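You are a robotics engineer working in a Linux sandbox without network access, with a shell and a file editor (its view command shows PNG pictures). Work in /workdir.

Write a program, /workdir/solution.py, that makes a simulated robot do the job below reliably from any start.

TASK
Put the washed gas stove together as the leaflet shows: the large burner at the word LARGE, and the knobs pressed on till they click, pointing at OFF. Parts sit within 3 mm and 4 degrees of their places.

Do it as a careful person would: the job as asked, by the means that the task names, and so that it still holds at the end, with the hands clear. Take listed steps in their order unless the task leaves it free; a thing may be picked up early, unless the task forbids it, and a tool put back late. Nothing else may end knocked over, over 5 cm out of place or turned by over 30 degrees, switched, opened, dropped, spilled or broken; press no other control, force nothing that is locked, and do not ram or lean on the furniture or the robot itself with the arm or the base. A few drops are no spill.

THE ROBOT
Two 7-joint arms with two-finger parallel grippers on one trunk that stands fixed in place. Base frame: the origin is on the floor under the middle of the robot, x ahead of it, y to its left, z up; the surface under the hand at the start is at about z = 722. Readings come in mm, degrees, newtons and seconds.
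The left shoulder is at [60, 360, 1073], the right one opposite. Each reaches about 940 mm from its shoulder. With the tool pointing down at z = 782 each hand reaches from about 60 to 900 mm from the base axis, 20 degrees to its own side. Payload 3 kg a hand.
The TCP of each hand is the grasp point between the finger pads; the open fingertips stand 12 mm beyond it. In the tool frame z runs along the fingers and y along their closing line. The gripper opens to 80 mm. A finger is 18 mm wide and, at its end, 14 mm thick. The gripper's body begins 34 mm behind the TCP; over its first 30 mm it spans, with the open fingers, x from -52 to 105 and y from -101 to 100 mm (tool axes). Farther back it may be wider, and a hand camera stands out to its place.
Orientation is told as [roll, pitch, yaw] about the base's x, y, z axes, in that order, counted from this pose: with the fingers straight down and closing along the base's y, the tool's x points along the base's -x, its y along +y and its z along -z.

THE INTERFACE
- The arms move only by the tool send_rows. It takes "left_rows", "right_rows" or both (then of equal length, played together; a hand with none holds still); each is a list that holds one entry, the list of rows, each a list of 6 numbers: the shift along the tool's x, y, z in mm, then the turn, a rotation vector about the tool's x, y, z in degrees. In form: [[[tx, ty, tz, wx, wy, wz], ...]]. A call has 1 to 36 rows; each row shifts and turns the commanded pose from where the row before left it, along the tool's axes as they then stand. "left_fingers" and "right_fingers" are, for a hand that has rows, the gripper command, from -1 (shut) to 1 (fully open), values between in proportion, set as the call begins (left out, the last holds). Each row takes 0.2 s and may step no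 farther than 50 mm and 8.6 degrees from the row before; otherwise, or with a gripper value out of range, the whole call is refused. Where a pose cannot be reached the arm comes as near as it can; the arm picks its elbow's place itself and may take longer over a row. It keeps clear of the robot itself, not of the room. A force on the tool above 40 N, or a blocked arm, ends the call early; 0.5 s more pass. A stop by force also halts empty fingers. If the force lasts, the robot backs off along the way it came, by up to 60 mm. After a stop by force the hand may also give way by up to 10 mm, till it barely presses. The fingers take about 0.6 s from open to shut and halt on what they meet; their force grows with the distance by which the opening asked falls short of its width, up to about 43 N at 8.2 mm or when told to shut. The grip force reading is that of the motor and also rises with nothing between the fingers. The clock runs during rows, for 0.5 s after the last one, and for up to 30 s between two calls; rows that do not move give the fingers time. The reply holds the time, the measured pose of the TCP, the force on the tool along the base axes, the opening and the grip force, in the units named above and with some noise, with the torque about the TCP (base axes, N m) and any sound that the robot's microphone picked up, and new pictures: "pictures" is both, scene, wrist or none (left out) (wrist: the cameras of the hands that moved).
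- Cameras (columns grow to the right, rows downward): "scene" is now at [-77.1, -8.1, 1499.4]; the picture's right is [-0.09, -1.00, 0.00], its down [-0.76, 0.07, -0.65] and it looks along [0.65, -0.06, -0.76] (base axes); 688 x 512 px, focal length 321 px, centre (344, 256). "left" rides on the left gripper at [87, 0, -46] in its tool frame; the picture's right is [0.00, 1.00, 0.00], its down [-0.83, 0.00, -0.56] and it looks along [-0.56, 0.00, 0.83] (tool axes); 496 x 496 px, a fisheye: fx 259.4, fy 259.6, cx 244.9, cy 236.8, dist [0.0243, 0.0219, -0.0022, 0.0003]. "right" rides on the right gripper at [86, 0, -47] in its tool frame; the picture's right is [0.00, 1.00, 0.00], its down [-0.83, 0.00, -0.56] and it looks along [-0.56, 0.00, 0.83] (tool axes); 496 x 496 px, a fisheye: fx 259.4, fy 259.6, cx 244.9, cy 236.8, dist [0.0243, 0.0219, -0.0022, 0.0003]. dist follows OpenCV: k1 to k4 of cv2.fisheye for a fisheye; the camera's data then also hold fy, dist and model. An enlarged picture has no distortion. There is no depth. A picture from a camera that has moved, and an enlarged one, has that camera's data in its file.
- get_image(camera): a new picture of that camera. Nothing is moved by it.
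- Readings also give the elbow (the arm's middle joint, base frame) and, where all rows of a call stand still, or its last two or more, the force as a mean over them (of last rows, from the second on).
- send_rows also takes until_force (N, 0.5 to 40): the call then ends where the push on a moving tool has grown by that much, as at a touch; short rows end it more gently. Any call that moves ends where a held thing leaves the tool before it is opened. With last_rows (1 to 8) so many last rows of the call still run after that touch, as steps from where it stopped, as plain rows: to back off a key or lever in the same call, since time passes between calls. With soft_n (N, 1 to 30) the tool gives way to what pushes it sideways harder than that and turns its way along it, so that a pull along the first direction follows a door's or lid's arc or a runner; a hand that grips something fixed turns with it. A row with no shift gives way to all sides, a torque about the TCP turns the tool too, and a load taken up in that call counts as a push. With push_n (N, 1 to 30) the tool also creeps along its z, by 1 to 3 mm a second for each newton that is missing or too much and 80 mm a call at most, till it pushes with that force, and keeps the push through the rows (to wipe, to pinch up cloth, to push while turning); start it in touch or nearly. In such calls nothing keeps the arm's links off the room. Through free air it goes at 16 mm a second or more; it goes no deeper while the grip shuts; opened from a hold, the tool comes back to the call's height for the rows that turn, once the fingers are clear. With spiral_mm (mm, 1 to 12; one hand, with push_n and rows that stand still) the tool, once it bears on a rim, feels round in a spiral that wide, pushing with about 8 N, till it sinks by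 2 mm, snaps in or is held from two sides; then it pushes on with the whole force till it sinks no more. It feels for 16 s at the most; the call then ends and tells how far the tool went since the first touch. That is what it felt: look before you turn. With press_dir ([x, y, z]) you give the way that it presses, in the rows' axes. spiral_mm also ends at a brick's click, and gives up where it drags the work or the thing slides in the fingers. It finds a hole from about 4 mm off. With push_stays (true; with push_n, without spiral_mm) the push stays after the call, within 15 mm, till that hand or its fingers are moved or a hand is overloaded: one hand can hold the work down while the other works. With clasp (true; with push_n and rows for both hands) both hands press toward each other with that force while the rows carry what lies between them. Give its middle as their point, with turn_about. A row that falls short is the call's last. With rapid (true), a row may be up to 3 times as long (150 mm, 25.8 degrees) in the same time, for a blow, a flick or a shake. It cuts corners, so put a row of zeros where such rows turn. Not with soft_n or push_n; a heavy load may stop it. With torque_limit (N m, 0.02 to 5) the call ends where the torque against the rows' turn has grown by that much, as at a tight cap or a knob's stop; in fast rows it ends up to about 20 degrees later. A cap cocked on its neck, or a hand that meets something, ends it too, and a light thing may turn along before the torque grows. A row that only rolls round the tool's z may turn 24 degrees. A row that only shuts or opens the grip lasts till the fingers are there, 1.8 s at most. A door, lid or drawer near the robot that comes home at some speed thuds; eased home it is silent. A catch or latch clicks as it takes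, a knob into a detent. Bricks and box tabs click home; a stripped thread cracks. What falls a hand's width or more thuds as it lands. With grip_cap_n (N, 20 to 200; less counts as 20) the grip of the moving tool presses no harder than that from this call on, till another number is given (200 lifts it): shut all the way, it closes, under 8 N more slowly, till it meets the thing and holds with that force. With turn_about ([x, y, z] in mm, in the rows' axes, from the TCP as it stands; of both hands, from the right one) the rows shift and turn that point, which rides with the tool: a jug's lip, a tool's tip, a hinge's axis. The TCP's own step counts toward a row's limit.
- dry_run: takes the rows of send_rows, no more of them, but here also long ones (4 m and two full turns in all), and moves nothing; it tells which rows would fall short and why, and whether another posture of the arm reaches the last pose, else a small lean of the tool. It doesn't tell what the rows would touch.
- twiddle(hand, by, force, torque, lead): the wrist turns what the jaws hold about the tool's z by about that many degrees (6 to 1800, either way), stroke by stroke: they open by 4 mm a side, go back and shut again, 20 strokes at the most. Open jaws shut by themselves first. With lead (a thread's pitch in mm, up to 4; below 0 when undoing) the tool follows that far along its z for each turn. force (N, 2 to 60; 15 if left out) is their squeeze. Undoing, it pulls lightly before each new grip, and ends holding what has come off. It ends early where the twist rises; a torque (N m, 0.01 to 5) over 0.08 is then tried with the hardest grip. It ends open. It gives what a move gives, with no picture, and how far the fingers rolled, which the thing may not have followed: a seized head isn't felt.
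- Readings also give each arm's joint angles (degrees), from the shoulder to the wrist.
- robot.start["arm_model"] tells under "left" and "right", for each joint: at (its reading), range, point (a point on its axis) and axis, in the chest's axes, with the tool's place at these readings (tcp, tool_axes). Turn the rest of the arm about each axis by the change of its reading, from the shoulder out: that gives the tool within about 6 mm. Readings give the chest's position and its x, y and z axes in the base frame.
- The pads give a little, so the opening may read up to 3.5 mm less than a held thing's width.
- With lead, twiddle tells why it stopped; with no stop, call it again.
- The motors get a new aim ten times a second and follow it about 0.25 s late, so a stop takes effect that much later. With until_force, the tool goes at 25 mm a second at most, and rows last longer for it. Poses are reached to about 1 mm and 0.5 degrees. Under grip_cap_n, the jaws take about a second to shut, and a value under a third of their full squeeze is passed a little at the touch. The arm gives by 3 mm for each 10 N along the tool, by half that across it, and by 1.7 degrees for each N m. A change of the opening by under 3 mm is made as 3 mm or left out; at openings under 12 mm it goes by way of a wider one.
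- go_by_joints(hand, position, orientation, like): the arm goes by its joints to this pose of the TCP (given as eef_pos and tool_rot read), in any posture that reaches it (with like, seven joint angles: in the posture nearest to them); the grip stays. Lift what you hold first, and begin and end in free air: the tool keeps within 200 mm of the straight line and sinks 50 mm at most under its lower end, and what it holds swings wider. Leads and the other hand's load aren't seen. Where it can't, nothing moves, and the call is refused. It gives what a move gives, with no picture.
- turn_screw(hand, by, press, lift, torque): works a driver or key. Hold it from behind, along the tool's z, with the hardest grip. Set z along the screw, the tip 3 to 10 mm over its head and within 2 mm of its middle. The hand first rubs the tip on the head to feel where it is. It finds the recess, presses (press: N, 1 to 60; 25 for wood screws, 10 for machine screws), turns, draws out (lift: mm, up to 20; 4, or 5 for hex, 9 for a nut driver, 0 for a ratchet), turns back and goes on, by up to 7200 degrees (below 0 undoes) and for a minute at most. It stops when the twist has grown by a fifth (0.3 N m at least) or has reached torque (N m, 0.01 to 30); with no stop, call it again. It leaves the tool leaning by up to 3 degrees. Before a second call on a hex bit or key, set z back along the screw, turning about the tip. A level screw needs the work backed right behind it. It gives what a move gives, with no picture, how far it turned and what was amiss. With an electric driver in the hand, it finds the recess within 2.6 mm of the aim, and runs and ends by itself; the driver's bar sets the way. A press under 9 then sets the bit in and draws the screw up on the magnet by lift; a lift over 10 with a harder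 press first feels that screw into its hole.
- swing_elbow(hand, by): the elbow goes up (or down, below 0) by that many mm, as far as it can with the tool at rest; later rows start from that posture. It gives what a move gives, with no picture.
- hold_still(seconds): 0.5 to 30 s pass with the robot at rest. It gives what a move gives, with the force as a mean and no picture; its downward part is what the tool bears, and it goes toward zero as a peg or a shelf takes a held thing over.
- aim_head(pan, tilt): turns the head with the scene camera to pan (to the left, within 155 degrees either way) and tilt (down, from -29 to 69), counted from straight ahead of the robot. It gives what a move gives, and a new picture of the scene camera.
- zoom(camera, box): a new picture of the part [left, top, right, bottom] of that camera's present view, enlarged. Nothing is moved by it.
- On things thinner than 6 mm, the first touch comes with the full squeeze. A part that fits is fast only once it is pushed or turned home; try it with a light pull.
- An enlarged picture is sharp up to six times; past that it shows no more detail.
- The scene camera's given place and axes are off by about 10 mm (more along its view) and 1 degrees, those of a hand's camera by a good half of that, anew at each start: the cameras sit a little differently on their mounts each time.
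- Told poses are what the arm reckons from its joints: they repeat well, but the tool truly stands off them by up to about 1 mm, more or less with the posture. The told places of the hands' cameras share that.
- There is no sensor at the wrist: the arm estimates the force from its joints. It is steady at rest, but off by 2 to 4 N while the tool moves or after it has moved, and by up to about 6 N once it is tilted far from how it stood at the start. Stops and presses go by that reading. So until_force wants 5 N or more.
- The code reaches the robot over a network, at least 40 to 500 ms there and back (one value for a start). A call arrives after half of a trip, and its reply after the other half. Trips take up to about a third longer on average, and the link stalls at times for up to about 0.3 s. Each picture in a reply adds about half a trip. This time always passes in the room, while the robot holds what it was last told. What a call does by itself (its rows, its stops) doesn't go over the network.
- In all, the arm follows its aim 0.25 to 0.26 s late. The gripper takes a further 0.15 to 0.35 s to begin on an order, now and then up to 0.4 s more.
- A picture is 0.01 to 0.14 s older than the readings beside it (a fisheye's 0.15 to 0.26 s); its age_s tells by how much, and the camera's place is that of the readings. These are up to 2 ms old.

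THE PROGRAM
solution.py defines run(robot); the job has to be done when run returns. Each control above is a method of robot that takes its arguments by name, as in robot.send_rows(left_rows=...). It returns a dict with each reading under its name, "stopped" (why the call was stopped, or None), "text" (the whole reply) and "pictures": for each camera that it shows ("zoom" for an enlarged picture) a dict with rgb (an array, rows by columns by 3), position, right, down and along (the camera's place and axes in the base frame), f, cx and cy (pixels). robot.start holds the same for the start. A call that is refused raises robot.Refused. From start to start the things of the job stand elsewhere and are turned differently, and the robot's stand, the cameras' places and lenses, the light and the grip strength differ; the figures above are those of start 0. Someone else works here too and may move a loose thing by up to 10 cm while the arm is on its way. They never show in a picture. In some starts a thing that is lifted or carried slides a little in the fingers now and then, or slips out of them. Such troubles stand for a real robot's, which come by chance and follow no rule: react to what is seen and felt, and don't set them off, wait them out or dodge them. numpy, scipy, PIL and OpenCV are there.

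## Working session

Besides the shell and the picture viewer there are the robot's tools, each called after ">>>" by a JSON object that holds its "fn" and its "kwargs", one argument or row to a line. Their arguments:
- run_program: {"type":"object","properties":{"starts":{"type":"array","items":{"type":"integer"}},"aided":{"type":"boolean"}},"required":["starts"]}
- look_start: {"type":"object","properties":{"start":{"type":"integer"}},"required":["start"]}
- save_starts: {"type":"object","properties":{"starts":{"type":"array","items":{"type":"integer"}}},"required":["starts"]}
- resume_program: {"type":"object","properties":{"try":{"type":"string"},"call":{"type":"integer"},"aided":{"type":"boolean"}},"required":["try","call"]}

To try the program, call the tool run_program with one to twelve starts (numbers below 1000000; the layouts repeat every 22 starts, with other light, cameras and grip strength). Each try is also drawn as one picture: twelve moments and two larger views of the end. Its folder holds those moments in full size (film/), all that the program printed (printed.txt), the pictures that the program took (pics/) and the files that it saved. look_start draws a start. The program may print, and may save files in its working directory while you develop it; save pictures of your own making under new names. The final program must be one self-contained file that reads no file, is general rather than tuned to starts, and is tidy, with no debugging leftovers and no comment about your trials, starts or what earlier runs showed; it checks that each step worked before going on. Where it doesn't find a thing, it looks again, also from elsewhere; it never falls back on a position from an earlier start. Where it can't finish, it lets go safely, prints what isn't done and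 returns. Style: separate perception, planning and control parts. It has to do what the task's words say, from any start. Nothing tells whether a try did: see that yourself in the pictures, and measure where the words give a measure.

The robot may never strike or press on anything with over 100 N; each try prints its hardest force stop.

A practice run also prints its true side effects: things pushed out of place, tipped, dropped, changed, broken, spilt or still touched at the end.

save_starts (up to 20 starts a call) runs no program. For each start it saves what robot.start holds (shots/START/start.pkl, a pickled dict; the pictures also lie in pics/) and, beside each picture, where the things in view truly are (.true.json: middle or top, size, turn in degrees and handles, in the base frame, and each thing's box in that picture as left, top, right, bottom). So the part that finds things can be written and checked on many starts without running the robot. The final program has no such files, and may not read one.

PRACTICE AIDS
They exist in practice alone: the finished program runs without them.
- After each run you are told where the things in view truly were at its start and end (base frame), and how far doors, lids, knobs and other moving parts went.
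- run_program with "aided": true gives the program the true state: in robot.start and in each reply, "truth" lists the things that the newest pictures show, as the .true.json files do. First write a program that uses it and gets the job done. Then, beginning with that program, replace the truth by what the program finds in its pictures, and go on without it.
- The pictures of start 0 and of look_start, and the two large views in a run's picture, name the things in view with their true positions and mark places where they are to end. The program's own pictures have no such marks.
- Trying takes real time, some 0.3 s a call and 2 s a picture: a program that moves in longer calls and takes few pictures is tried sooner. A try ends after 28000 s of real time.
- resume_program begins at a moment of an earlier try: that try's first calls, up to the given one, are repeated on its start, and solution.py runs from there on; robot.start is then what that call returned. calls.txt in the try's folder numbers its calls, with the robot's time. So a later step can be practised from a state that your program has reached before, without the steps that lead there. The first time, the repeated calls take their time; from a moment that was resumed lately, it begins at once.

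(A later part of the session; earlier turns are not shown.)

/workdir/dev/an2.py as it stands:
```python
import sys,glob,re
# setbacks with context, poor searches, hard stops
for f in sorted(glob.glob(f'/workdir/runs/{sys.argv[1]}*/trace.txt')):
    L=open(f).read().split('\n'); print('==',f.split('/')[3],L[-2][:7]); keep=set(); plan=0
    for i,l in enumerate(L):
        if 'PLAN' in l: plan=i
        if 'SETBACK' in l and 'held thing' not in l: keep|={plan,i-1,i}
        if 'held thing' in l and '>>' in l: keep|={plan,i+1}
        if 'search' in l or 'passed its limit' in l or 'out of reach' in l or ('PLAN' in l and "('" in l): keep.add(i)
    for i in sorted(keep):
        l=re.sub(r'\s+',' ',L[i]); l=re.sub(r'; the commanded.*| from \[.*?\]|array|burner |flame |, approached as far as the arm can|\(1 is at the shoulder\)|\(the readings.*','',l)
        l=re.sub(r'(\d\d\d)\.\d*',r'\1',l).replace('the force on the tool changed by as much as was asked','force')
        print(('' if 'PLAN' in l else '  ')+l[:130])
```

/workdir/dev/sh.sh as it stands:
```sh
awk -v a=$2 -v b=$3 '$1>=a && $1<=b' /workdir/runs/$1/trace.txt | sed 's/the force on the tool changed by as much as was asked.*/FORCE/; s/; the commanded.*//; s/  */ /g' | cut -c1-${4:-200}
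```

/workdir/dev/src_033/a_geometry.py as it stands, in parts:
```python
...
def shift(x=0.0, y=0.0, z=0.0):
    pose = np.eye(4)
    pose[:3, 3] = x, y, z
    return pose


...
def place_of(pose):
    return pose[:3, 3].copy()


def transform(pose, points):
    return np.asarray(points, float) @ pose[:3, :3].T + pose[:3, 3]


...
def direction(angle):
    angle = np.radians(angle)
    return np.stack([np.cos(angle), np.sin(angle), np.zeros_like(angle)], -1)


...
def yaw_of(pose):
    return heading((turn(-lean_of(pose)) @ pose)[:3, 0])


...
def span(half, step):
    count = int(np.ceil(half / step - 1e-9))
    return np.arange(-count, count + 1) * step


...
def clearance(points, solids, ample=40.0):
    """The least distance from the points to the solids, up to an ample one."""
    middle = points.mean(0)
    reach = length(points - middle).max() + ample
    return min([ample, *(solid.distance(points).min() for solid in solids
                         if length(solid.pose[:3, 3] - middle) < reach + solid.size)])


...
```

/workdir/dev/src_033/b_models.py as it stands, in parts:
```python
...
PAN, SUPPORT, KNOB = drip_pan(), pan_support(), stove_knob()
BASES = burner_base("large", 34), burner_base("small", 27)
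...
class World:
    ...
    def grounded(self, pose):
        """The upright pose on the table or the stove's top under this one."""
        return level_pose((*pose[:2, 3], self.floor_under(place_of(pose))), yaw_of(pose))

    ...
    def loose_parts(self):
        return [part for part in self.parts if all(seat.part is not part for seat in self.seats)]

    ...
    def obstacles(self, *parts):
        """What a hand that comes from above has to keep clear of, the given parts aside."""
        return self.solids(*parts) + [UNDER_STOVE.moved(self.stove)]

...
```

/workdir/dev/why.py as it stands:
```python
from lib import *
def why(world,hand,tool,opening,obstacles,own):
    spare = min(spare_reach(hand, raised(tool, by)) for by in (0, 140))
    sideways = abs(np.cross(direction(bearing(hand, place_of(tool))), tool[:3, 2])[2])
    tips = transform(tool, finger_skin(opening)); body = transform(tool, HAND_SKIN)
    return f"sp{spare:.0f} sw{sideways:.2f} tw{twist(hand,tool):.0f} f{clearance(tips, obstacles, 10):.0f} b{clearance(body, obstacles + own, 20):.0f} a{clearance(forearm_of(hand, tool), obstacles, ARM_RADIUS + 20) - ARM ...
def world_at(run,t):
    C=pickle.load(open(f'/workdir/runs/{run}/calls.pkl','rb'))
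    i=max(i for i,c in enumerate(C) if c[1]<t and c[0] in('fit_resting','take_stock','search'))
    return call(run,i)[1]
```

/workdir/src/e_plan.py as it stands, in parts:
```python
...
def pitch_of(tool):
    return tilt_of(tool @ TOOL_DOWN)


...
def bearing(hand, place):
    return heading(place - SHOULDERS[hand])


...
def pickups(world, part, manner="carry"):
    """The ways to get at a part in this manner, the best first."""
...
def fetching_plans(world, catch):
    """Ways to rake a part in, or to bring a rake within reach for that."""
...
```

```bash
cd /workdir/dev && python an2.py 034_start147 | cut -c1-150; grep -h OFFC ../runs/034_start118/trace.txt | tr -s ' ' | tr '\n' ';'; echo; grep -A22 "PLAN.*knob" ../runs/034_start151/trace.txt | grep "aim\|felt\|heard" | tr -s ' '| head -24; grep -A8 "PLAN.*\(base\|ring\|cap\).*right burner" ../runs/034_start134/trace.txt | grep "PLAN\|guide\|felt\|held" | cut -c1-110; tail -5 ../runs/034_start134/trace.txt
```

```text
== 034_start147 1246.2 
 136 PLAN left drip pan [684 267 724] pitch 0 cost 11 left burner
   151 at [684, 267, 750] [0.5, -0.4, -53.6] F [-1.3, 1.2, -1.0] o 71.1 [ 10. 43. -2. 107 2. 30. -47.]
   151 SETBACK the hand met something on its way to the drip pan
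   165 #2 search drip pan 0.75+0.73 at [745 276 724] tilt 0
 204 PLAN left drip pan [981 342 724] pitch 33 cost -61 ('hook', ([851, 344, 724]))
 350 PLAN left small base [889 44.3 724] pitch 29 cost 14 ('pinch', ([867 , 182, 724]))
 419 PLAN right pan support [ 613 -550 724] pitch 0 cost 1 ('carry', ([474, 291, 724]))
 492 PLAN left pan support [474 291 724] pitch 37 cost -48 ('rake', ([970, 137 , 726]))
   563 #36 search small base 0.82+0.76 at [894 183 724] tilt 0
 563 PLAN left small base [894 183 724] pitch 24 cost 87 right burner
   610 #41 fit_resting small base 0.83+0.77 [-0.2 0.6 -0.7][-0.3 -0.2 -0. ]
   610 SETBACK no small base is in sight and within reach
   685 #45 search small base 0.80+0.72 at [933 25.8 723] tilt 0
   685 SETBACK no small base is in sight and within reach
   866 >> left hand out of reach: row 5 (row 5: the arm is stretched; short by 16.0 mm and 0.0 degrees)
 644.7 OFFC middle burner [2.5 0.4]; 682.7 OFFC right burner [-1.6 0.5]; 733.9 OFFC left burner [ 0.2 -1.9]; 744.9 OFFC left burner [0.7 0.3]; 951.0 OFFC right burner [-1.8 0.5]; 953.6 OFFC middle burner [2.1 0.1]; 956.1 OFFC left burner [0.6 0.1]; 976.9 OFFC middle burner [-0.8 0.7]; 989.4 OFFC right burner [ 1. -1.4]; 998.9 OFFC right burner [ 1. -1.8];1003.1 OFFC middle burner [-0.7 0.4];1005.6 OFFC left burner [0.6 0.1];1026.8 OFFC right burner [-0.6 0. ];1036.3 OFFC right burner [-0.6 -0.3];1038.9 OFFC middle burner [-0.8 0.3];1041.4 OFFC left burner [0.5 0.1];
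 704.2 felt False [-0.1 0.2 0.6] [ 0. -1.2 0.3]
 705.6 aim 1.2 [ 385.6 -117.3 832.4] [-0.1 -1.4 2.2] False
 707.0 aim 1.2 [ 385.8 -117.2 832.3] [-1. -2. 5.3] False
 708.5 aim 1.2 [ 385.8 -117.2 832.3] [-2.1 -2.8 8.3] False
 709.9 aim 1.2 [ 385.8 -117.2 832.2] [-3.6 -4. 14. ] False
 711.3 aim 1.2 [ 385.9 -117.2 832.1] [-4.3 -4.9 17. ] False
 712.7 >> heard: snap
 712.7 aim 1.2 [ 385.6 -117.6 831.3] [-4.4 -4.5 17. ] True
 714.1 aim -2.3 [ 385.6 -117.6 831.3] [-3.1 -3.1 11. ] True
 715.5 aim -1.1 [ 385.6 -117.6 831.3] [-2.2 -2.4 8.1] True
 759.4 felt False [-0.2 0.6 0.5] [-0.2 -0.7 0.4]
 760.8 aim 1.2 [ 374.6 -181.5 831.4] [-1.7 -1.9 4.7] False
 762.2 aim 1.2 [ 374.7 -181.5 831.3] [-3.6 -2.9 10.1] False
 763.7 aim 1.2 [ 374.7 -181.5 831.2] [-5.2 -4. 14.7] False
 765.1 >> heard: snap
 765.1 aim 1.2 [ 374.5 -181.6 830.3] [-9. -6.3 21.7] True
 766.5 aim -2.6 [ 374.4 -181.7 830.3] [-2. -1.3 5.2] True
 802.1 felt True [-0.4 -0.1 0.2] [0.3 0. 0.2]
 803.5 aim 1.2 [395.6 -53.4 831.6] [ 0.7 -0.9 1.2] False
 805.0 aim 1.2 [395.8 -53.1 831.5] [ 0.4 -1.3 5.3] False
 806.3 aim 1.2 [395.8 -53. 831.5] [-0.7 -2.6 8.2] False
 807.7 aim 1.2 [395.8 -53. 831.4] [-1.5 -3.2 10.7] False
 809.1 aim 1.2 [395.8 -53. 831.4] [-2.1 -3.9 13.4] False
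 810.5 aim 1.2 [395.9 -53. 831.3] [-2.7 -4.5 16. ] False
 277.6 PLAN left small burner base [673.6 440.3 719.6] pitch 0 cost 7 right burner
 299.9 #28 fit_held 0.89+0.69 [-0.3  0.1 -0. ][-0. -0. -0.]
 299.9 #29 fit_guide 0.59+0.65 [-0.2  0.6  0. ]
 305.8    felt True [ 0.1 -1.   0.3] [-0.7  0.4 -0.8]
 309.2 PLAN left large flame ring [721.8 248.  719.6] pitch 0 cost 14 left burner
 399.5 PLAN left small flame ring [809.  103.2 719.6] pitch 0 cost 27 right burner
 423.1 #45 fit_held 0.91+0.69 [-0.5  0.1  0. ][0.  0.1 0. ]
 423.1 #46 fit_guide 0.75+0.66 [ 0.1 -0.2 -0.4]
 428.0    felt True [0.6 0.  0.4] [ 1.2  1.  -1.9]
 431.4 PLAN left small burner cap [608.4 863.3 719.6] pitch 0 cost 10 right burner
 461.6 #50 fit_held 0.90+0.66 [-0.2 -0.1  0.9][ 0.2  0.1 -0. ]
 461.6 #51 fit_guide 0.75+0.61 [ 0.6  0.2 -0.2]
 467.1    felt False [ 0.3 -0.9  2.7] [0.8 0.9 0.7]
 966.2 #111 fit_resting small burner cap 0.90+0.84 [ 1.8 -3.3  0.5][ 1.4  0.1 -0. ]
 968.9 #112 fit_resting small burner cap 0.71+0.73 [-0.2 -0.6  0.3][ 0.5 -0.2  0. ]
 971.6 #113 fit_resting large burner cap 0.88+0.61 [-0.5  0.5 -0. ][ 0.2 -0.  -0. ]
 980.1 UNWIND left 57.7 [-70. -25.   0. 144.   0.  61. -70.] None
 980.1 stove [468.2 243.3 791.6] 13.11
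```

```bash
cd /workdir/dev && head -c 400 ../shots/0/pics/*scene*.true.json 2>/dev/null || ls ../shots | head -3; echo; bash sh.sh 034_start134 467 480 170; bash sh.sh 034_start147 492 610 170 | cut -c1-150
```

```text
{"time_s": 0.0, "things": [{"name": "drip pan", "centre": [380.0, 336.0, 729.0], "size": [151.0, 151.0, 14.0], "yaw": -90.0, "tilt": 0, "foot_top_z": [722.0, 736.0], "box": [181, 291, 238, 341]}, {"name": "large burner base", "centre": [799.0, 230.0, 738.0], "size": [68.0, 68.0, 33.0], "yaw": -93.0, "tilt": 0, "foot_top_z": [722.0, 755.0], "box": [248, 197, 268, 213]}, {"name": "large flame ring",
 467.1 >> stopped in row 9 (left hand): FORCE
 467.1 at [492.8, 53.3, 854.9] [0.0, 0.1, -79.3] F [0.8, 0.9, 0.7] o 44.5 [ 29. 18. 6. 131. -4. 31. -41.]
 467.1 felt False [ 0.3 -0.9 2.7] [0.8 0.9 0.7]
 492.0 PLAN left pan support [474.4 291.6 724.7] pitch 37 cost -48 ('rake', array([970.9, 137. , 726.7]))
 496.8 #32 take_stock 1 seen; lost [] moved []
 500.1 swing 17.6 17.6
 505.2 #33 fit_resting pan support 0.90+0.79 [0.1 0.1 0.1][ 0. -0.2 0.1]
 507.1 routes 2 [-98 409 18] [ 97 409 18] [ 97 409 113] [170 294 113] [303 287 113]
 507.1 >> left hand would fall short: row 4, 5 (row 4: the arm is stretched; short by 23.0 mm and 33.0 degrees; another posture of the arm reaches the
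 517.2 #34 fit_held 0.98+0.86 [ 0.6 -0.1 0. ][-0. -0. -0.]
 517.2 #35 fit_resting small burner base 0.73+0.79 [ 0.2 0.7 -0.5][1.7 0.4 0. ]
 534.8 routes 1 [201 349 113] [125 400 113]
 545.7 >> stopped in row 5 (left hand): FORCE
 545.7 at [749.4, 278.3, 784.8] [-0.2, 37.3, 165.0] F [0.5, 0.4, -3.1] o 4.9 [ -22. 53. 23. 96. -109. 2. -100.]
 545.7 felt False [-0.2 0.2 2.2] [ 0.5 0.4 -3.1]
 563.6 #36 search small burner base 0.82+0.76 at [894. 183.9 724.5] from [895.7 190. 724.7] tilt 0
 563.6 PLAN left small burner base [894. 183.9 724.7] pitch 24 cost 87 right burner
 582.6 #37 take_stock 3 seen; lost [] moved []
 586.4 swing 42.1 18.5
 591.5 #38 fit_resting small burner base 0.78+0.67 [-0.2 -0.2 -0.1][ 0. -0.1 0. ]
 594.0 routes 1 [277 318 87] [175 323 87] [ -71 -137 87] [ -42 -170 87]
 600.6 #39 fit_held 0.88+0.76 [ 0.1 0.1 -0. ][-0. 0. -0.4]
 600.6 #40 fit_guide 0.53+0.69 [-0.5 0.1 -0.1]
 607.0 felt True [-0.2 0.4 0.2] [ 0.6 1. -3.1]
```

```bash
cd /workdir/dev && bash sh.sh 034_start134 468 500 170 | head -8; bash sh.sh 034_start147 300 490 170 | cut -c1-170; bash sh.sh 034_start147 610 690 150
```

```text
 484.5 >> the left tool went since the first touch: [-2.3, -2.4, -3.4]
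 484.5 at [490.4, 50.8, 851.6] [-0.2, -0.1, -78.0] F [0.8, 0.6, 6.8] o 44.5 [ 29. 18. 6. 131. -3. 31. -40.]
 485.9 at [490.5, 50.8, 851.6] [-0.2, 0.0, -78.0] F [0.1, 1.8, 5.5] o 44.5 [ 29. 18. 6. 131. -4. 31. -40.]
 485.9 aim -1.4 [490.5 50.8 851.6] [0.1 1.8 5.5] False
 487.4 aim -1.1 [490.5 50.8 851.6] [0.7 1.4 3.3] False
 488.8 aim -0.7 [490.5 50.8 851.6] [ 1.3 0.9 -0.2] False
 492.3 #52 fit_resting small burner cap 0.92+0.80 [ 2. -2.8 -0.3][-0.4 0.6 0. ]
 492.3 PLAN left large burner cap [366.3 818.9 719.6] pitch 0 cost 10 left burner
 306.7 #18 fit_held 0.90+0.72 [-0.1 0.3 -0.7][-0.3 0.2 0. ]
 306.7 #19 fit_guide 0.86+0.73 [-0.3 -0.2 -0. ]
 314.1 felt True [ 0.3 0.2 -0.2] [-1.1 1.1 -3.4]
 317.6 #20 fit_resting drip pan 0.83+0.68 [ 0. -0. -0.4][ 0.2 0.1 -0. ]
 317.6 PLAN left large burner base [853.3 165.8 724.7] pitch 10 cost 43 left burner
 327.1 #21 take_stock 4 seen; lost [] moved []
 334.8 #22 fit_resting large burner base 0.83+0.70 [-0.2 -0. -0.3][-0. -0.1 0. ]
 337.2 routes 1 [240 296 66] [-59 200 66]
 341.3 #23 fit_held 0.86+0.71 [-1.2 -0.3 0.7][-0.1 0.2 -0. ]
 341.3 #24 fit_guide 0.68+0.66 [-0.3 -0. -0. ]
 347.7 felt True [-0.1 0.2 -0.1] [-0.5 -0.2 -1.1]
 350.9 #25 fit_resting large burner base 0.79+0.74 [ 0.1 0.4 -0.6][ 0.2 -0.4 -0. ]
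 350.9 PLAN left small burner base [889.3 44.3 724.7] pitch 29 cost 14 ('pinch', array([867. , 182.5, 724.7]))
 357.2 #26 take_stock 2 seen; lost [] moved []
 360.6 swing 23.9 15.9
 365.5 #27 fit_resting small burner base 0.89+0.73 [-0.3 -0.1 -0.7][-0.1 0.2 -0. ]
 377.9 PLAN left small burner base [867. 182.5 724.7] pitch 18 cost 48 right burner
 384.6 #28 take_stock 2 seen; lost [] moved [('small burner base', 170)]
 419.6 PLAN right pan support [ 613.9 -550.4 724.7] pitch 0 cost 1 ('carry', array([474.4, 291.6, 724.7]))
 424.0 #29 take_stock 5 seen; lost [] moved []
 432.4 #30 fit_resting pan support 0.80+0.77 [-0.1 0.1 -0.1][-0.1 -0.4 0.1]
 434.4 routes 1 [ 19 -466 110] [-134 345 110]
 442.1 #31 fit_held 0.85+0.77 [ 0.6 0.1 -0. ][0. 0. 0.1]
 448.1 felt True [-0.4 -0.2 0.7] [-0.3 0. -0.6]
 610.5 #41 fit_resting small burner base 0.83+0.77 [-0.2 0.6 -0.7][-0.3 -0.2 -0. ]
 610.5 SETBACK no small burner base is in sight and within reach
 655.6 #42 fit_resting small burner base 0.73+0.73 [ 0.5 0.6 -0.6][-0.2 -0.2 0. ]
 659.4 #43 fit_resting large burner base 0.72+0.73 [ 0.7 0.3 -0.6][-0.3 -0.1 -0. ]
 662.3 #44 fit_resting drip pan 0.83+0.76 [-0. 0.8 -0.5][-0. -0.2 0. ]
 685.5 #45 search small burner base 0.80+0.72 at [933.2 25.8 723.9] from [932.8 25.5 724.7] tilt 0
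 685.5 SETBACK no small burner base is in sight and within reach
```

```bash
cd /workdir/dev && cat > q6.py <<'E'
from why import *
W=world_at('034_start147',611)
for p in W.loose_parts(): print(p.kind.name,p.lost,place_of(p.pose).round(),round(yaw_of(p.pose)))
c=[p for p in W.loose_parts() if p.kind in BASES][0]
print('leaflet',transform(W.leaflet.pose,W.leaflet.half*[-1,1,1]),transform(W.leaflet.pose,W.leaflet.half*[-1,-1,1]))
for p in W.loose_parts():
    if p.kind is SUPPORT:
        o=pickups(W,p); print(place_of(p.pose).round(),[(q.hand[0],round(pitch_of(q.hold)),round(q.cost)) for q in o][:40])
obst=W.obstacles(c); middle=W.grounded(c.pose)
for a in span(70,10):
    pose=shift(*place_of(middle)-direction(bearing('left',place_of(c.pose))+a)*30.4+2*Z)
    print(a,round(clearance(transform(pose,SUPPORT.skin),obst,15),1),end='; ')
print(list(itertools.islice(fetching_plans(W,c),1)))
E
python q6.py
```

```text
small burner base False [933.  26. 725.] 0
large flame ring False [ 892. -474.  725.] 0
small flame ring False [ 804. -316.  725.] 0
small flame ring False [ 859. -221.  725.] 0
large burner cap False [600. 505. 725.] 0
small burner cap False [751. 401. 725.] 0
small burner cap False [717. 508. 725.] 0
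pan support False [804. 264. 725.] 69
pan support False [ 813. -662.  725.] 58
pan support False [ 428. -499.  725.] 23
knob False [ 416. -694.  725.] -146
knob False [ 642. -728.  725.] 51
knob False [ 509. -728.  725.] -117
leaflet [951.38  55.09 724.73] [ 915.64 -373.42  724.73]
[804. 264. 725.] [('l', 0, 1), ('l', 0, 2), ('l', 0, 2), ('l', 0, 5), ('l', 0, 5), ('l', 0, 6), ('l', 10, 13), ('l', 10, 17), ('l', 10, 17), ('l', 10, 17), ('l', 10, 17), ('l', 10, 20), ('l', 10, 20), ('l', 0, 20), ('l', 18, 22), ('l', 0, 25), ('l', 18, 26), ('l', 18, 26), ('l', 18, 29), ('l', 10, 30), ('l', 10, 30), ('l', 18, 32), ('l', 24, 33), ('l', 10, 35), ('l', 10, 35), ('l', 10, 35), ('l', 10, 37), ('l', 24, 37), ('l', 24, 38), ('l', 29, 39), ('l', 18, 40), ('l', 24, 41), ('l', 18, 42), ('l', 33, 43), ('l', 24, 47), ('l', 29, 48), ('l', 37, 48), ('l', 10, 48), ('l', 18, 52), ('l', 42, 53)]
[ 813. -662.  725.] [('r', 0, 2), ('r', 0, 5), ('r', 10, 16), ('r', 18, 25), ('r', 10, 31), ('r', 24, 31), ('r', 29, 37), ('r', 24, 40), ('r', 33, 41), ('r', 29, 42), ('r', 37, 45), ('r', 42, 51), ('r', 18, 53), ('r', 33, 54), ('r', 37, 64), ('r', 24, 69)]
[ 428. -499.  725.] [('r', 0, 0), ('r', 0, 2), ('r', 0, 3), ('r', 0, 3), ('r', 0, 4), ('r', 0, 4), ('r', 10, 14), ('r', 10, 17), ('r', 10, 17), ('r', 10, 18), ('r', 10, 18), ('r', 10, 20), ('r', 18, 25), ('r', 18, 28), ('r', 18, 28), ('r', 18, 29), ('r', 10, 31), ('r', 10, 31), ('r', 24, 33), ('r', 10, 34), ('r', 10, 35), ('r', 10, 35), ('r', 24, 35), ('r', 24, 36), ('r', 18, 36), ('r', 10, 36), ('r', 24, 37), ('r', 18, 39), ('r', 29, 42), ('r', 29, 45), ('r', 33, 47), ('r', 29, 48), ('r', 24, 49), ('r', 29, 50), ('r', 37, 52), ('r', 24, 54), ('r', 18, 56), ('r', 42, 59), ('r', 18, 59), ('r', 33, 59)]
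-70 -31.2; -60 -27.5; -50 -26.8; -40 -22.8; -30 -21.7; -20 -18.6; -10 -17.5; 0 -15.8; 10 -14.9; 20 -14.8; 30 -15.5; 40 -17.0; 50 -19.2; 60 -22.1; 70 -25.5; []
```

```bash
cd /workdir && wc -l src/*.py && cat src/h_job.py
```

```text
   249 src/a_geometry.py
   286 src/b_models.py
   245 src/c_view.py
   322 src/d_scene.py
   623 src/e_plan.py
   373 src/g_control.py
   303 src/h_job.py
  2401 total
# ======================================================================================
# The job
# ======================================================================================

# Close views for calibration: the left hand's yaw, pitch, distance and slant.
SOCKET_ASPECT = 0, 0, 220, 22
PANEL_ASPECTS = (0, 0, 250, 22), (40, -18, 190, 42), (-60, 22, 170, 5), (-130, -10, 200, 35), (-185, 20, 180, 12)
SURVEY_TARGETS = (300, 130), (330, 440), (10, 470)
SEARCH_TARGETS = [(x, y, 0) for y in (480, 0, -480) for x in (-20, 260)]
STOVE_SLACK = (20, 20, 20, 0, 0, 5)
SUPPORT_PLAY = 1.8  # how far a pan support may stand off the middle of its pan
PATIENCE = 18       # the most attempts at one step


class Job:
    def __init__(self, robot):
        self.robot = robot
        self.arms = {hand: Arm(robot, hand) for hand in SIDES}
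        self.world = World()
        self.steps = []
        self.attempts = Counter()

    # Getting about

    def way_to(self, arm, pose, start=None):
        start = arm.pose if start is None else start
        return [pose] if self.world.stove is None else route(self.world, arm.hand, start, pose, self.world.top() + 45)

    def straighten(self, arm):
        """Unwinds an arm that needs it, high above the table."""
        if arm.winding > 55 or arm.stuck:
            outward = (place_of(arm.pose) - SHOULDERS[arm.hand]) * (1, 1, 0)
            place = SHOULDERS[arm.hand] + unit(outward) * min(length(outward), 620)
            aloft = shift(*place - place_of(arm.pose)) @ arm.pose
            self.attempt(arm.move, at_height(arm.pose, place[2]), aloft)
            arm.swing_to(plumb(aloft))

    def park(self, arm):
        if not arm.is_at(arm.rest, 10):
            self.straighten(arm)
            arm.move(*self.way_to(arm, arm.rest))
            self.straighten(arm)

    def engage(self, hand):
        """The arm in a sound posture, with the other one out of its way."""
        self.park(self.arms[OTHER[hand]])
        self.straighten(self.arms[hand])
        return self.arms[hand]

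    def nearest_arm(self, place):
        return self.engage("left" if place[1] > 0 else "right")

    def face(self, arm, target, *aspect):
        for pose in viewpoints(arm.hand, arm.mount, self.world.obstacles(), target, *aspect):
            way = self.way_to(arm, pose)
            if arm.can_follow(way):
                return arm.move(*way, opening=FULL_OPENING)
        raise Setback(f"the {arm.hand} arm can't reach a place to look from")

    def overlook(self, arm, target):
        self.face(arm, target, yaw_of(self.world.stove), 10, 360, 15)
        return arm.look()

    def survey(self, arm):
        return [self.overlook(arm, transform(self.world.stove, (x, y * SIDES[arm.hand], -STOVE_HEIGHT)))
                for x, y in SURVEY_TARGETS]

    # Getting to know the table

    def find_stove(self):
        pan, tilt = self.robot.start["head pan, tilt"]
        for aside, lower in ((0, 0), (-15, 5), (15, 5), (0, -10)):
            reply = self.robot.aim_head(pan=pan + aside, tilt=tilt + lower)
            self.world.stove = spot_stove(View(reply["pictures"]["scene"]))
            if self.world.stove is not None:
                return
        raise Setback("the stove wasn't found")

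    def apply_adjustment(self, sightings):
        self.world.stove, errors = adjust(sightings, self.world.stove)
        for hand, error in errors.items():
            self.arms[hand].mount_error = error

    def calibrate(self, arm, sightings):
        """Finds how the arm's camera sits on its mount, and with it the stove's exact pose.

        Gives a view of the words on the stove.
        """
        world, side = self.world, SIDES[arm.hand]
        middle = transform(world.stove, (-40, 0, 0))
        self.face(arm, middle, yaw_of(world.stove), 5, 330, 20)
        if not sightings:
            guesses = [world.stove @ turn(Z * yaw) for yaw in span(6, 1.5)]
            seen = locate([arm.look()], STOVE, guesses, 70, STOVE_SLACK, depth=30)
            if seen.agreement < 0.25:
                raise Setback("the stove isn't where the head saw it")
            world.stove = seen.pose
        words = arm.look_at(np.vstack([plane_grid(world.stove @ word, 20, 40, 20)[::4].reshape(-1, 3)
                                       for word in BURNER_WORDS]))
        own = sightings.setdefault(arm.hand, {})
        shots = [(burner, (25, 25), SOCKET_ASPECT) for burner in BURNERS[::2]]
        shots += [(shift(-100), (25, 80), aspect) for aspect in PANEL_ASPECTS]
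        for local, halves, (yaw, *aspect) in shots:
            target = world.stove @ local
            if not self.attempt(self.face, arm, place_of(target), side * yaw, *aspect):
                continue
            view = arm.look_at(transform(target, lattice(np.eye(3), (*halves, 8), (*halves, 8)) + 8 * Z))
            seen = locate([view], STOVE_FITTINGS.moved(inverse(local)), [target], 20, (20, 20, 20, 0, 0, 2), depth=20)
            if seen.agreement > 0.45:
                own[view] = replace(seen, points=transform(local, seen.points))
                if len(own) > 2:
                    self.apply_adjustment(sightings)
        if len(own) < 5:
            raise Setback(f"the {arm.hand} camera couldn't be calibrated")
        return arm.corrected(words)

    def calibrate_from_afar(self, arm, sightings):
        """Surveys the arm's side of the table, and adds what those views show of the stove to the calibration."""
        views = self.survey(arm)
        for _ in range(2):
            for view in map(arm.corrected, views):
                seen = refine([view], STOVE_FITTINGS, self.world.stove, (5, 5, 2, 0.3, 0.3, 1))
                if seen.agreement > 0.55:
                    sightings[arm.hand][view] = seen
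            self.apply_adjustment(sightings)
        return views

    def prepare(self):
        world, sightings, surveys, large = self.world, {}, {}, None
        for arm in self.arms.values():
            self.park(arm)
        self.find_stove()
        for hand in SIDES:
            arm = self.engage(hand)
            words = self.calibrate(arm, sightings)
            large = find_large_burner(words, world.stove) if large is None else large
            surveys[arm] = self.calibrate_from_afar(arm, sightings)
        if large is None:
            raise Setback("the word LARGE wasn't found")
        surveys = [[arm.corrected(view) for view in views] for arm, views in surveys.items()]
        self.steps = leaflet_steps(large)
        world.seats = sum(self.steps, [])
        world.parts = [Part(seat.kind) for seat in world.seats]
        leaflets = (find_leaflet(pair, world.stove) for pair in itertools.product(*surveys))
        world.leaflet = next(filter(None, leaflets), None)
        take_stock(sum(surveys, []), world)
        corners = [transform(part.pose, part.kind.skin) for part in world.others()]
        corners = np.vstack([*corners, transform(world.stove, STOVE_CORNERS)])
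        world.extent = cv2.convexHull(corners[:, :2].astype(np.float32))

    # Finding what has moved or fallen

    def circle_round(self, place):
        """Views of a place from several sides."""
        arm, views = self.nearest_arm(place), []
        for aside in (-70, 0, 70):
            if self.attempt(self.face, arm, place, bearing(arm.hand, place) + aside, 8, 260, 24):
                views.append(arm.look())
        if len(views) < 2:
            raise Setback("a place can't be seen from two sides")
        return views

    def examine(self, part, place):
        """Looks closely round a place for a lost part, and then round the part if that lies off to a side."""
        world = self.world
        for _ in range(3):
            place = np.r_[place[:2], world.floor_under(place)]
            seen = search(self.circle_round(place), world, part, place)
            if seen.merit < 0.7:
                return
            if apart(seen.pose, shift(*place)) < (150 if seen.merit > SURE_FIND else 50):
                if seen.merit > 0.85:
                    part.pose, part.lost = seen.pose, False
                    part.pose = part.pose if world.askew(part) else world.grounded(part.pose)
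                return
            place = place_of(seen.pose)

    def seek(self, part):
        """Looks for a lost part, first where it last was and then all over the table."""
        if part.pose is not None:
            part.pose = self.world.grounded(part.pose)
            self.examine(part, place_of(part.pose))
        for hand in SIDES:
            if part.lost:
                take_stock(self.survey(self.engage(hand)), self.world)
        for place in transform(self.world.stove, SEARCH_TARGETS):
            if part.lost:
                self.attempt(self.examine, part, place)

    def verify(self, seat, view):
        """Checks that the seat's part sits in it, from more sides if the view leaves a doubt."""
        part = seat.part
        if not looks_seated(view, self.world, seat):
            seat.part, part.lost = None, True
            self.examine(part, place_of(part.pose))
            if not part.lost and sits_in(part.pose, self.world, seat):
                seat.part = part
            else:
                print(f"The {part.kind.name} doesn't sit in its place at the {seat.name}.")
        elif seat.kind is SUPPORT and length(offset := off_centre(view, self.world, seat)) > SUPPORT_PLAY:
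            print(f"The {part.kind.name} at the {seat.name} needs centring.")
            middle = level_pose(place_of(self.world.stove @ seat.local), yaw_of(part.pose))
            seat.part, part.pose = None, shift(*offset) @ middle

    def inspect(self):
        """Checks the parts on top once more, and what lies under those that are amiss."""
        world = self.world
        for seat in reversed(world.seats):
            above = [other for other in world.seats if other.below is seat and other.kind is not SUPPORT]
            if seat.part and not any(other.part for other in above):
                arm = self.nearest_arm(place_of(world.stove))
                self.face(arm, place_of(seat.part.pose), yaw_of(world.stove), 0, 230, 22)
                self.verify(seat, arm.look())

    # Putting the parts in place

    def choose(self, seats):
        """The first plan that its arm can follow, or None."""
        for plan in next_moves(self.world, seats):
            arm, grip, goal = self.engage(plan.hand), plan.part.pose @ plan.hold, plan.goal @ plan.hold
            onward = [goal] if plan.manner in ("hook", "pinch") else self.way_to(arm, goal, grip)
            if arm.can_follow(self.way_to(arm, grip) + onward):
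                return plan
        return None

    def approach(self, plan):
        """Brings the hand over the part; tells whether the part still lies as planned."""
        arm, part, planned = self.arms[plan.hand], plan.part, plan.part.pose
        arm.move(*self.way_to(arm, raised(planned @ plan.hold, HOVER)), opening=plan.opening)
        if self.world.askew(part):
            return True
        if part not in take_stock([arm.look()], self.world):
            part.lost = True
            part.misses.append(planned @ plan.hold)
            return False
        turned = wrapped(yaw_of(part.pose) - yaw_of(planned), part.kind.symmetry) if part.kind.symmetry else 0
        part.pose = level_pose(place_of(part.pose), yaw_of(planned) + turned)
        if apart(part.pose, planned) > 5 or abs(turned) > 6:
            return False
        if pitch_of(arm.pose) > 20 and arm.winding > 15:
            arm.raise_elbow()
        arm.move(raised(part.pose @ plan.hold, HOVER))
        return True

    def advance(self, number):
        """Makes one attempt at a step of the leaflet."""
        seats = open_seats(self.steps[number])
        parts = [part for part in self.world.loose_parts() if any(seat.kind is part.kind for seat in seats)]
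        self.attempts[number] += 1
        for part in parts:
            if part.lost:
                self.seek(part)
        plan = self.choose(seats)
        if plan is None:
            self.attempts[number] += PATIENCE // 3
            for part in parts:
                part.lost = True
            raise Setback(f"no {seats[0].kind.name} is in sight and within reach")
        if self.approach(plan):
            self.world.unseat(plan.part)
            Fitter(self.arms, self.world, plan).run()
            last = plan.sequel or plan
            if last.seat:
                last.seat.part = plan.part
                self.verify(last.seat, self.arms[last.hand].look())
            if plan.catch:
                plan.catch.lost = True
                self.seek(plan.catch)

    def steps_to_do(self):
        """The numbers of the steps that are neither done nor given up."""
        return [number for number, step in enumerate(self.steps)
                if open_seats(step) and self.attempts[number] < PATIENCE]

    def attempt(self, action, *arguments):
        try:
            action(*arguments)
            return True
        except (Setback, self.robot.Refused, ValueError, cv2.error) as setback:
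            print(f"Setback: {setback}.")
            return False

    def report(self):
        undone = [f"the {seat.kind.name} at the {seat.name}" for seat in self.world.seats if seat.part is None]
        if not self.steps:
            print("Not done: the stove couldn't be made out, so no part was put on it.")
        elif undone:
            print(f"Not done: {', '.join(undone)}.")
        else:
            print("The stove is put together.")

    def run(self):
        if any(self.attempt(self.prepare) for _ in range(3)):
            while numbers := self.steps_to_do():
                if not self.attempt(self.advance, numbers[0]) or not self.steps_to_do():
                    self.attempt(self.inspect)
        for arm in self.arms.values():
            self.attempt(self.park, arm)
        self.report()


def run(robot):
    Job(robot).run()
```

```bash
cd /workdir && cat src/g_control.py
```

```text
# ======================================================================================
# Control
# ======================================================================================

STILL = [0.0] * 6
HOVER = 65.0
ARM_GIVE = 0.2      # the least that the arm gives, in mm for each newton
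FIRM_PUSH = 31.0


class Setback(Exception):
    """A step didn't work out; another attempt may."""


class Arm:
    """Moves one arm and takes pictures with its camera."""

    def __init__(self, robot, hand):
        self.robot, self.hand = robot, hand
        self.reply = robot.start
        self.mount_error = np.eye(4)
        self.told_mount = inverse(self.pose) @ View(robot.start["pictures"][hand]).told_pose
        self.lens = View(robot.start["pictures"][hand])
        self.rest = tool_pose((200, 740 * SIDES[hand], 1080), 0)
        self.stuck = False
        self.latched = False    # whether a catch was last heard to take rather than to pop open

    def reading(self, name):
        return np.array(self.reply[f"{self.hand}_{name}"], float)

    @property
    def pose(self):
        pose = shift(*self.reading("eef_pos"))
        pose[:3, :3] = Rotation.from_euler("xyz", self.reading("tool_rot"), degrees=True).as_matrix()
        return pose @ TOOL_DOWN

    @property
    def opening(self):
        return float(self.reading("opening"))

    @property
    def push(self):
        return self.reading("wrist_force")[2]

    @property
    def winding(self):
        """How far the first and third joints have turned against each other."""
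        return abs(self.reading("joint angles")[2])

    @property
    def mount(self):
        return self.told_mount @ self.mount_error

    def rows_through(self, poses):
        steps = [inverse(one) @ two for one, two in zip([self.pose, *poses], poses)]
        return [[float(value) for value in (*place_of(step), *turn_vector(step))] for step in steps]

    def send(self, rows, opening=None, **options):
        """Plays the rows; tells whether they ran to their end."""
        if opening is not None:
            options[f"{self.hand}_fingers"] = float(np.clip(2 * opening / FULL_OPENING - 1, -1, 1))
        for first in range(0, len(rows), 36):
            self.reply = self.robot.send_rows(**{f"{self.hand}_rows": [rows[first:first + 36]]}, **options)
            for sound in re.findall(r"\b(?:snap|click|pop)\b", self.reply["text"]):
                self.latched = sound != "pop"
            if self.reply["stopped"]:
                return False
        return True

    def eased(self, start, end, pace):
        """A pose for each row of a straight move that starts and ends gently."""
        steps = np.array(self.rows_through(between(self.hand, start, end, np.linspace(0, 1, 25))))[1:]
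        rows = len(steps) * max(length(steps[:, :3]).max() / pace, length(steps[:, 3:]).max() / 8)
        strides = np.array([0.4, *[1.0] * int(np.ceil(max(rows - 0.9, 0))), 0.4, 0.1])
        return between(self.hand, start, end, np.cumsum(strides) / strides.sum())

    def is_at(self, pose, within):
        miss = inverse(pose) @ self.pose
        return length(place_of(miss)) < within and length(turn_vector(miss)) < within

    def move(self, *waypoints, opening=None, pace=45.0):
        """Moves through free air, and makes up for it if the move ends off its aim."""
        legs = zip([self.pose, *waypoints], waypoints)
        for within in (1.5, 5):
            poses = [pose for start, end in legs for pose in self.eased(start, end, pace)]
            if not self.send(self.rows_through(poses) + [STILL], opening):
                raise Setback(f"the {self.hand} arm was stopped ({self.reply['stopped']})")
            self.stuck = not self.is_at(waypoints[-1], within)
            if not self.stuck:
                return
            legs = [(self.pose, waypoints[-1])]
        raise Setback(f"the {self.hand} arm fell short of its aim")

    def swing_to(self, pose):
        """Goes to the pose by the joints, in the posture that leaves them the most room."""
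        angles = Rotation.from_matrix((pose @ TOOL_DOWN)[:3, :3]).as_euler("xyz", degrees=True)
        with contextlib.suppress(self.robot.Refused):
            self.reply = self.robot.go_by_joints(hand=self.hand, position=place_of(pose).tolist(),
                                                 orientation=angles.tolist(),
                                                 like=roomy_posture(self.hand, pose).tolist())
        if not self.is_at(pose, 1.5):
            self.move(pose)

    def raise_elbow(self):
        with contextlib.suppress(self.robot.Refused):
            self.reply = self.robot.swing_elbow(hand=self.hand, by=300)

    def lower_aim(self, by):
        """On something firm this changes the tool's push rather than its height."""
        row = [*(-self.pose[2, :3] * by / 2).tolist(), 0, 0, 0]
        self.send([row, row, STILL, STILL])

    def ease_off(self, unloaded):
        """Takes the push away; on what has clicked home a light one stays."""
        for _ in range(8):
            surplus = self.push - unloaded - 7 * self.latched
            if surplus < 3:
                break
            self.lower_aim(-ARM_GIVE * surplus)

    def feel_round(self, unloaded):
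        self.send([STILL] * 10, push_n=10, press_dir=(-self.pose[2, :3]).tolist(), spiral_mm=4)
        self.ease_off(unloaded)

    def press_home(self, unloaded):
        """Presses down a little harder at a time, till a catch clicks."""
        for _ in range(16):
            if self.latched or self.push - unloaded > FIRM_PUSH:
                break
            self.lower_aim(1.2)
        self.ease_off(unloaded)

    def feel(self, target, force, pace):
        """Moves slowly till it arrives or meets that force; tells whether it arrived."""
        count = int(np.ceil(length(place_of(target) - place_of(self.pose)) / pace + 1e-6))
        poses = between(self.hand, self.pose, target, np.arange(1, count + 1) / count)
        return self.send(self.rows_through(poses), until_force=force)

    def set_fingers(self, opening):
        """Tells the fingers again if a stop by force halts them."""
        for _ in range(3):
            if self.send([STILL, STILL], opening):
                return

    def can_follow(self, waypoints):
        poses = []
        for start, end in zip([self.pose, *waypoints], waypoints):
            count = int(swing(self.hand, start, end) // 45) + 1
            poses += between(self.hand, start, end, np.arange(1, count + 1) / count)
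        reply = self.robot.dry_run(**{f"{self.hand}_rows": [self.rows_through(poses)[:36]]})
        return "fall short" not in reply["text"]

    def view_of(self, picture):
        view = View(picture, self.mount_error)
        view.blinds = hand_blinds(view.told_pose @ inverse(self.told_mount), self.opening)
        return view

    def corrected(self, view):
        """An earlier view of this camera, placed by the latest calibration."""
        view.pose = view.told_pose @ self.mount_error
        return view

    def look(self):
        return self.view_of(self.robot.get_image(camera=self.hand)["pictures"][self.hand])

    def look_at(self, points):
        """An enlarged picture that holds the points."""
        pixels = self.lens.project(points, self.pose @ self.mount)
        low = np.clip(pixels.min(0) - 14, 0, self.lens.size - 40)
        high = np.clip(pixels.max(0) + 14, low + 40, self.lens.size)
        box = [int(value) for value in (*low, *high)]
        return self.view_of(self.robot.zoom(camera=self.hand, box=box)["pictures"]["zoom"])


class Fitter:
    """Carries out one plan: takes the part, carries it and sets it down."""

    def __init__(self, arms, world, plan):
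        self.arms, self.arm, self.world, self.plan = arms, arms[plan.hand], world, plan
        self.part, self.kind = plan.part, plan.part.kind
        self.origin, self.hold, self.taken = plan.part.pose, plan.hold, False

    def run(self):
        """Leaves the hand empty and raised, also after a setback."""
        grip = self.part.pose @ self.hold
        lifts = {"carry": self.deliver, "tip": self.tip_up, "pass": self.pass_on, "rake": self.rake}
        try:
            self.reach()
            self.confirm(self.part, self.arm.look(), 4)
            if self.plan.manner in lifts:
                self.take()
                lifts[self.plan.manner]()
            else:
                self.drag()
        except Setback:
            self.part.misses.append(grip)
            self.part.lost = True
            if self.holding():
                self.put_aside()
            raise
        finally:
            self.let_go()
        if self.kind is KNOB and self.plan.seat and not self.arm.latched:
            raise Setback("the knob came loose again")

    def holding(self):
        return self.taken and abs(self.arm.opening - self.plan.width + 1) < 3

    def reach(self):
        arm, tool = self.arm, self.part.pose @ self.hold
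        if not arm.feel(tool, 10, 5) and (inverse(arm.pose) @ tool)[2, 3] > 2:
            raise Setback(f"the hand met something on its way to the {self.kind.name}")

    def confirm(self, part, view, scope):
        """The exact pose of a part that has to lie where it was seen."""
        seen = fit_resting(view, self.world, part, scope)
        if seen.merit < 0.8 or apart(seen.pose, part.pose) > 5.5:
            raise Setback(f"the {part.kind.name} is no longer where it was seen")
        return seen.pose

    def take(self):
        self.arm.set_fingers(0)
        self.taken = True
        if not self.holding():
            raise Setback(f"the fingers missed the {self.kind.name}")

    def drag(self):
        if self.plan.manner == "pinch":
            self.arm.set_fingers(0)
        if not self.arm.feel(self.plan.goal @ self.hold, 12, 5):
            raise Setback(f"the {self.kind.name} wouldn't slide nearer")
        self.part.pose = self.plan.goal

    def travel(self, pose):
        self.arm.move(*route(self.world, self.arm.hand, self.arm.pose, pose, pose[2, 3]))

    def turn_across(self, pose):
        self.travel(plumb(pose))
        self.arm.swing_to(pose)

    def bear(self, motion, *poses):
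        """Makes a move with the part in the fingers."""
        try:
            motion(*poses)
        finally:
            self.part.pose = self.arm.pose @ inverse(self.hold)
        if not self.holding():
            raise Setback(f"the {self.kind.name} slipped out of the fingers")

    def carry(self):
        arm = self.arm
        *better, plain = carrying_routes(self.world, self.plan, arm.pose, arm.lens, arm.mount)
        self.bear(arm.move, *next(filter(arm.can_follow, better), plain))

    def check_hold(self, view):
        """Sees how the part sits in the fingers."""
        held = fit_held(view, self.part.shape, self.arm.pose, self.hold)
        if held.merit < 0.7:
            raise Setback(f"the {self.kind.name} can't be made out in the fingers")
        self.part.pose, self.hold = held.pose, inverse(held.pose) @ self.arm.pose

    def aim(self):
        """The pose that the part is to take."""
        view, seat = self.arm.look(), self.plan.seat
        self.check_hold(view)
        if seat is None:
            return self.plan.goal
        guide = fit_guide(view, self.world, seat, self.part)
        if guide.merit < 0.7:
            raise Setback(f"the place for the {self.kind.name} at the {seat.name} isn't clear")
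        return level_pose(place_of(guide.pose), yaw_of(self.plan.goal))

    def lower(self, goal):
        """Lowers the part, feeling round for its place if it catches on a rim; tells whether it got there."""
        arm, tool, engagement = self.arm, goal @ self.hold, self.kind.engagement

        def excess():
            return arm.pose[2, 3] - tool[2, 3]

        arm.move(at_height(tool, arm.pose[2, 3]), raised(tool, engagement + 6), pace=20)
        self.part.pose, unloaded, arm.latched = goal, arm.push, False
        arm.feel(raised(tool, 0.5), 8, 1.5)
        if self.plan.seat is None or not self.holding():
            return excess() < 2.5
        if self.kind is not SUPPORT and max(engagement - 6, 2.5) < excess() < engagement + 3:
            arm.feel_round(unloaded)
        if self.kind is not KNOB:
            return excess() < 2.5
        if excess() < 8:
            arm.press_home(unloaded)
        return arm.latched

    def deliver(self):
        self.carry()
        sighting = self.arm.pose
        for _ in range(3):
            if self.lower(self.aim()):
                return
            self.arm.move(at_height(self.arm.pose, sighting[2, 3]), sighting, pace=20)
        raise Setback(f"the {self.kind.name} wouldn't go into its place")

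    def touch_down(self):
        """Lowers the part straight down till it meets something."""
        arm = self.arm
        self.part.pose = self.world.lowered(self.kind, arm.pose @ inverse(self.hold))
        if arm.feel(raised(self.part.pose @ self.hold, 6), 8, 5):
            arm.feel(raised(self.part.pose @ self.hold, -2), 6, 1.5)

    def tip_up(self):
        self.carry()
        self.touch_down()
        self.part.lost = True

    def pass_on(self):
        """Holds the part out to the other hand, and goes on with that one."""
        other = Fitter(self.arms, self.world, self.plan.sequel)
        try:
            self.bear(self.turn_across, self.plan.goal @ self.hold)
            self.check_hold(self.arm.look())
            other.take_over()
            self.arm, other.arm = other.arm, self.arm
            self.plan, self.hold, self.origin = other.plan, other.hold, self.world.grounded(self.origin)
        finally:
            other.withdraw()
            self.arm.swing_to(plumb(self.arm.pose))
        self.deliver()

    def take_over(self):
        """Takes the part from the other hand."""
        part = self.part
        self.turn_across(backed_off(part.pose @ self.hold, 3 * HOVER))
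        self.arm.move(backed_off(part.pose @ self.hold, HOVER / 2), opening=self.plan.opening, pace=25)
        if self.kind is KNOB:
            part.pose = part.pose @ turn(Z * ridge_turn(self.arm.look(), part.pose))
            self.arm.move(backed_off(part.pose @ self.hold, HOVER / 2))
        self.reach()
        self.take()

    def withdraw(self):
        arm = self.arm
        arm.set_fingers(arm.opening + 18)
        arm.move(backed_off(arm.pose, 3 * HOVER), pace=25)
        arm.swing_to(plumb(arm.pose))
        self.travel(arm.rest)

    def rake(self):
        arm, catch, pull = self.arm, self.plan.catch, self.plan.pull
        self.carry()
        view = arm.look()
        self.check_hold(view)
        catch.lost = True
        offset = place_of(self.confirm(catch, view, 12)) - place_of(catch.pose)
        tool = shift(*offset[:2]) @ self.plan.goal @ self.hold
        arm.move(at_height(tool, arm.pose[2, 3]), pace=20)
        if not arm.feel(tool, 8, 4) and arm.pose[2, 3] > tool[2, 3] + 4 or not arm.feel(shift(*pull) @ arm.pose, 12, 5):
            raise Setback(f"the {catch.kind.name} couldn't be raked in")
        catch.pose = shift(*pull - unit(pull) * RAKE_SLACK) @ self.plan.goal
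        arm.move(shift(*unit(pull) * -20) @ arm.pose, pace=10)
        self.put_aside()

    def put_aside(self):
        """Stands the part on the nearest free spot, or else lays it back."""
        self.part.pose = self.arm.pose @ inverse(self.hold)
        back = replace(self.plan, hold=self.hold, goal=self.origin, seat=None)
        self.plan = refuge(self.world, back) or back
        self.carry()
        self.touch_down()

    def let_go(self):
        self.arm.set_fingers(self.plan.opening)
        self.arm.move(raised(self.arm.pose, HOVER), pace=25)
```

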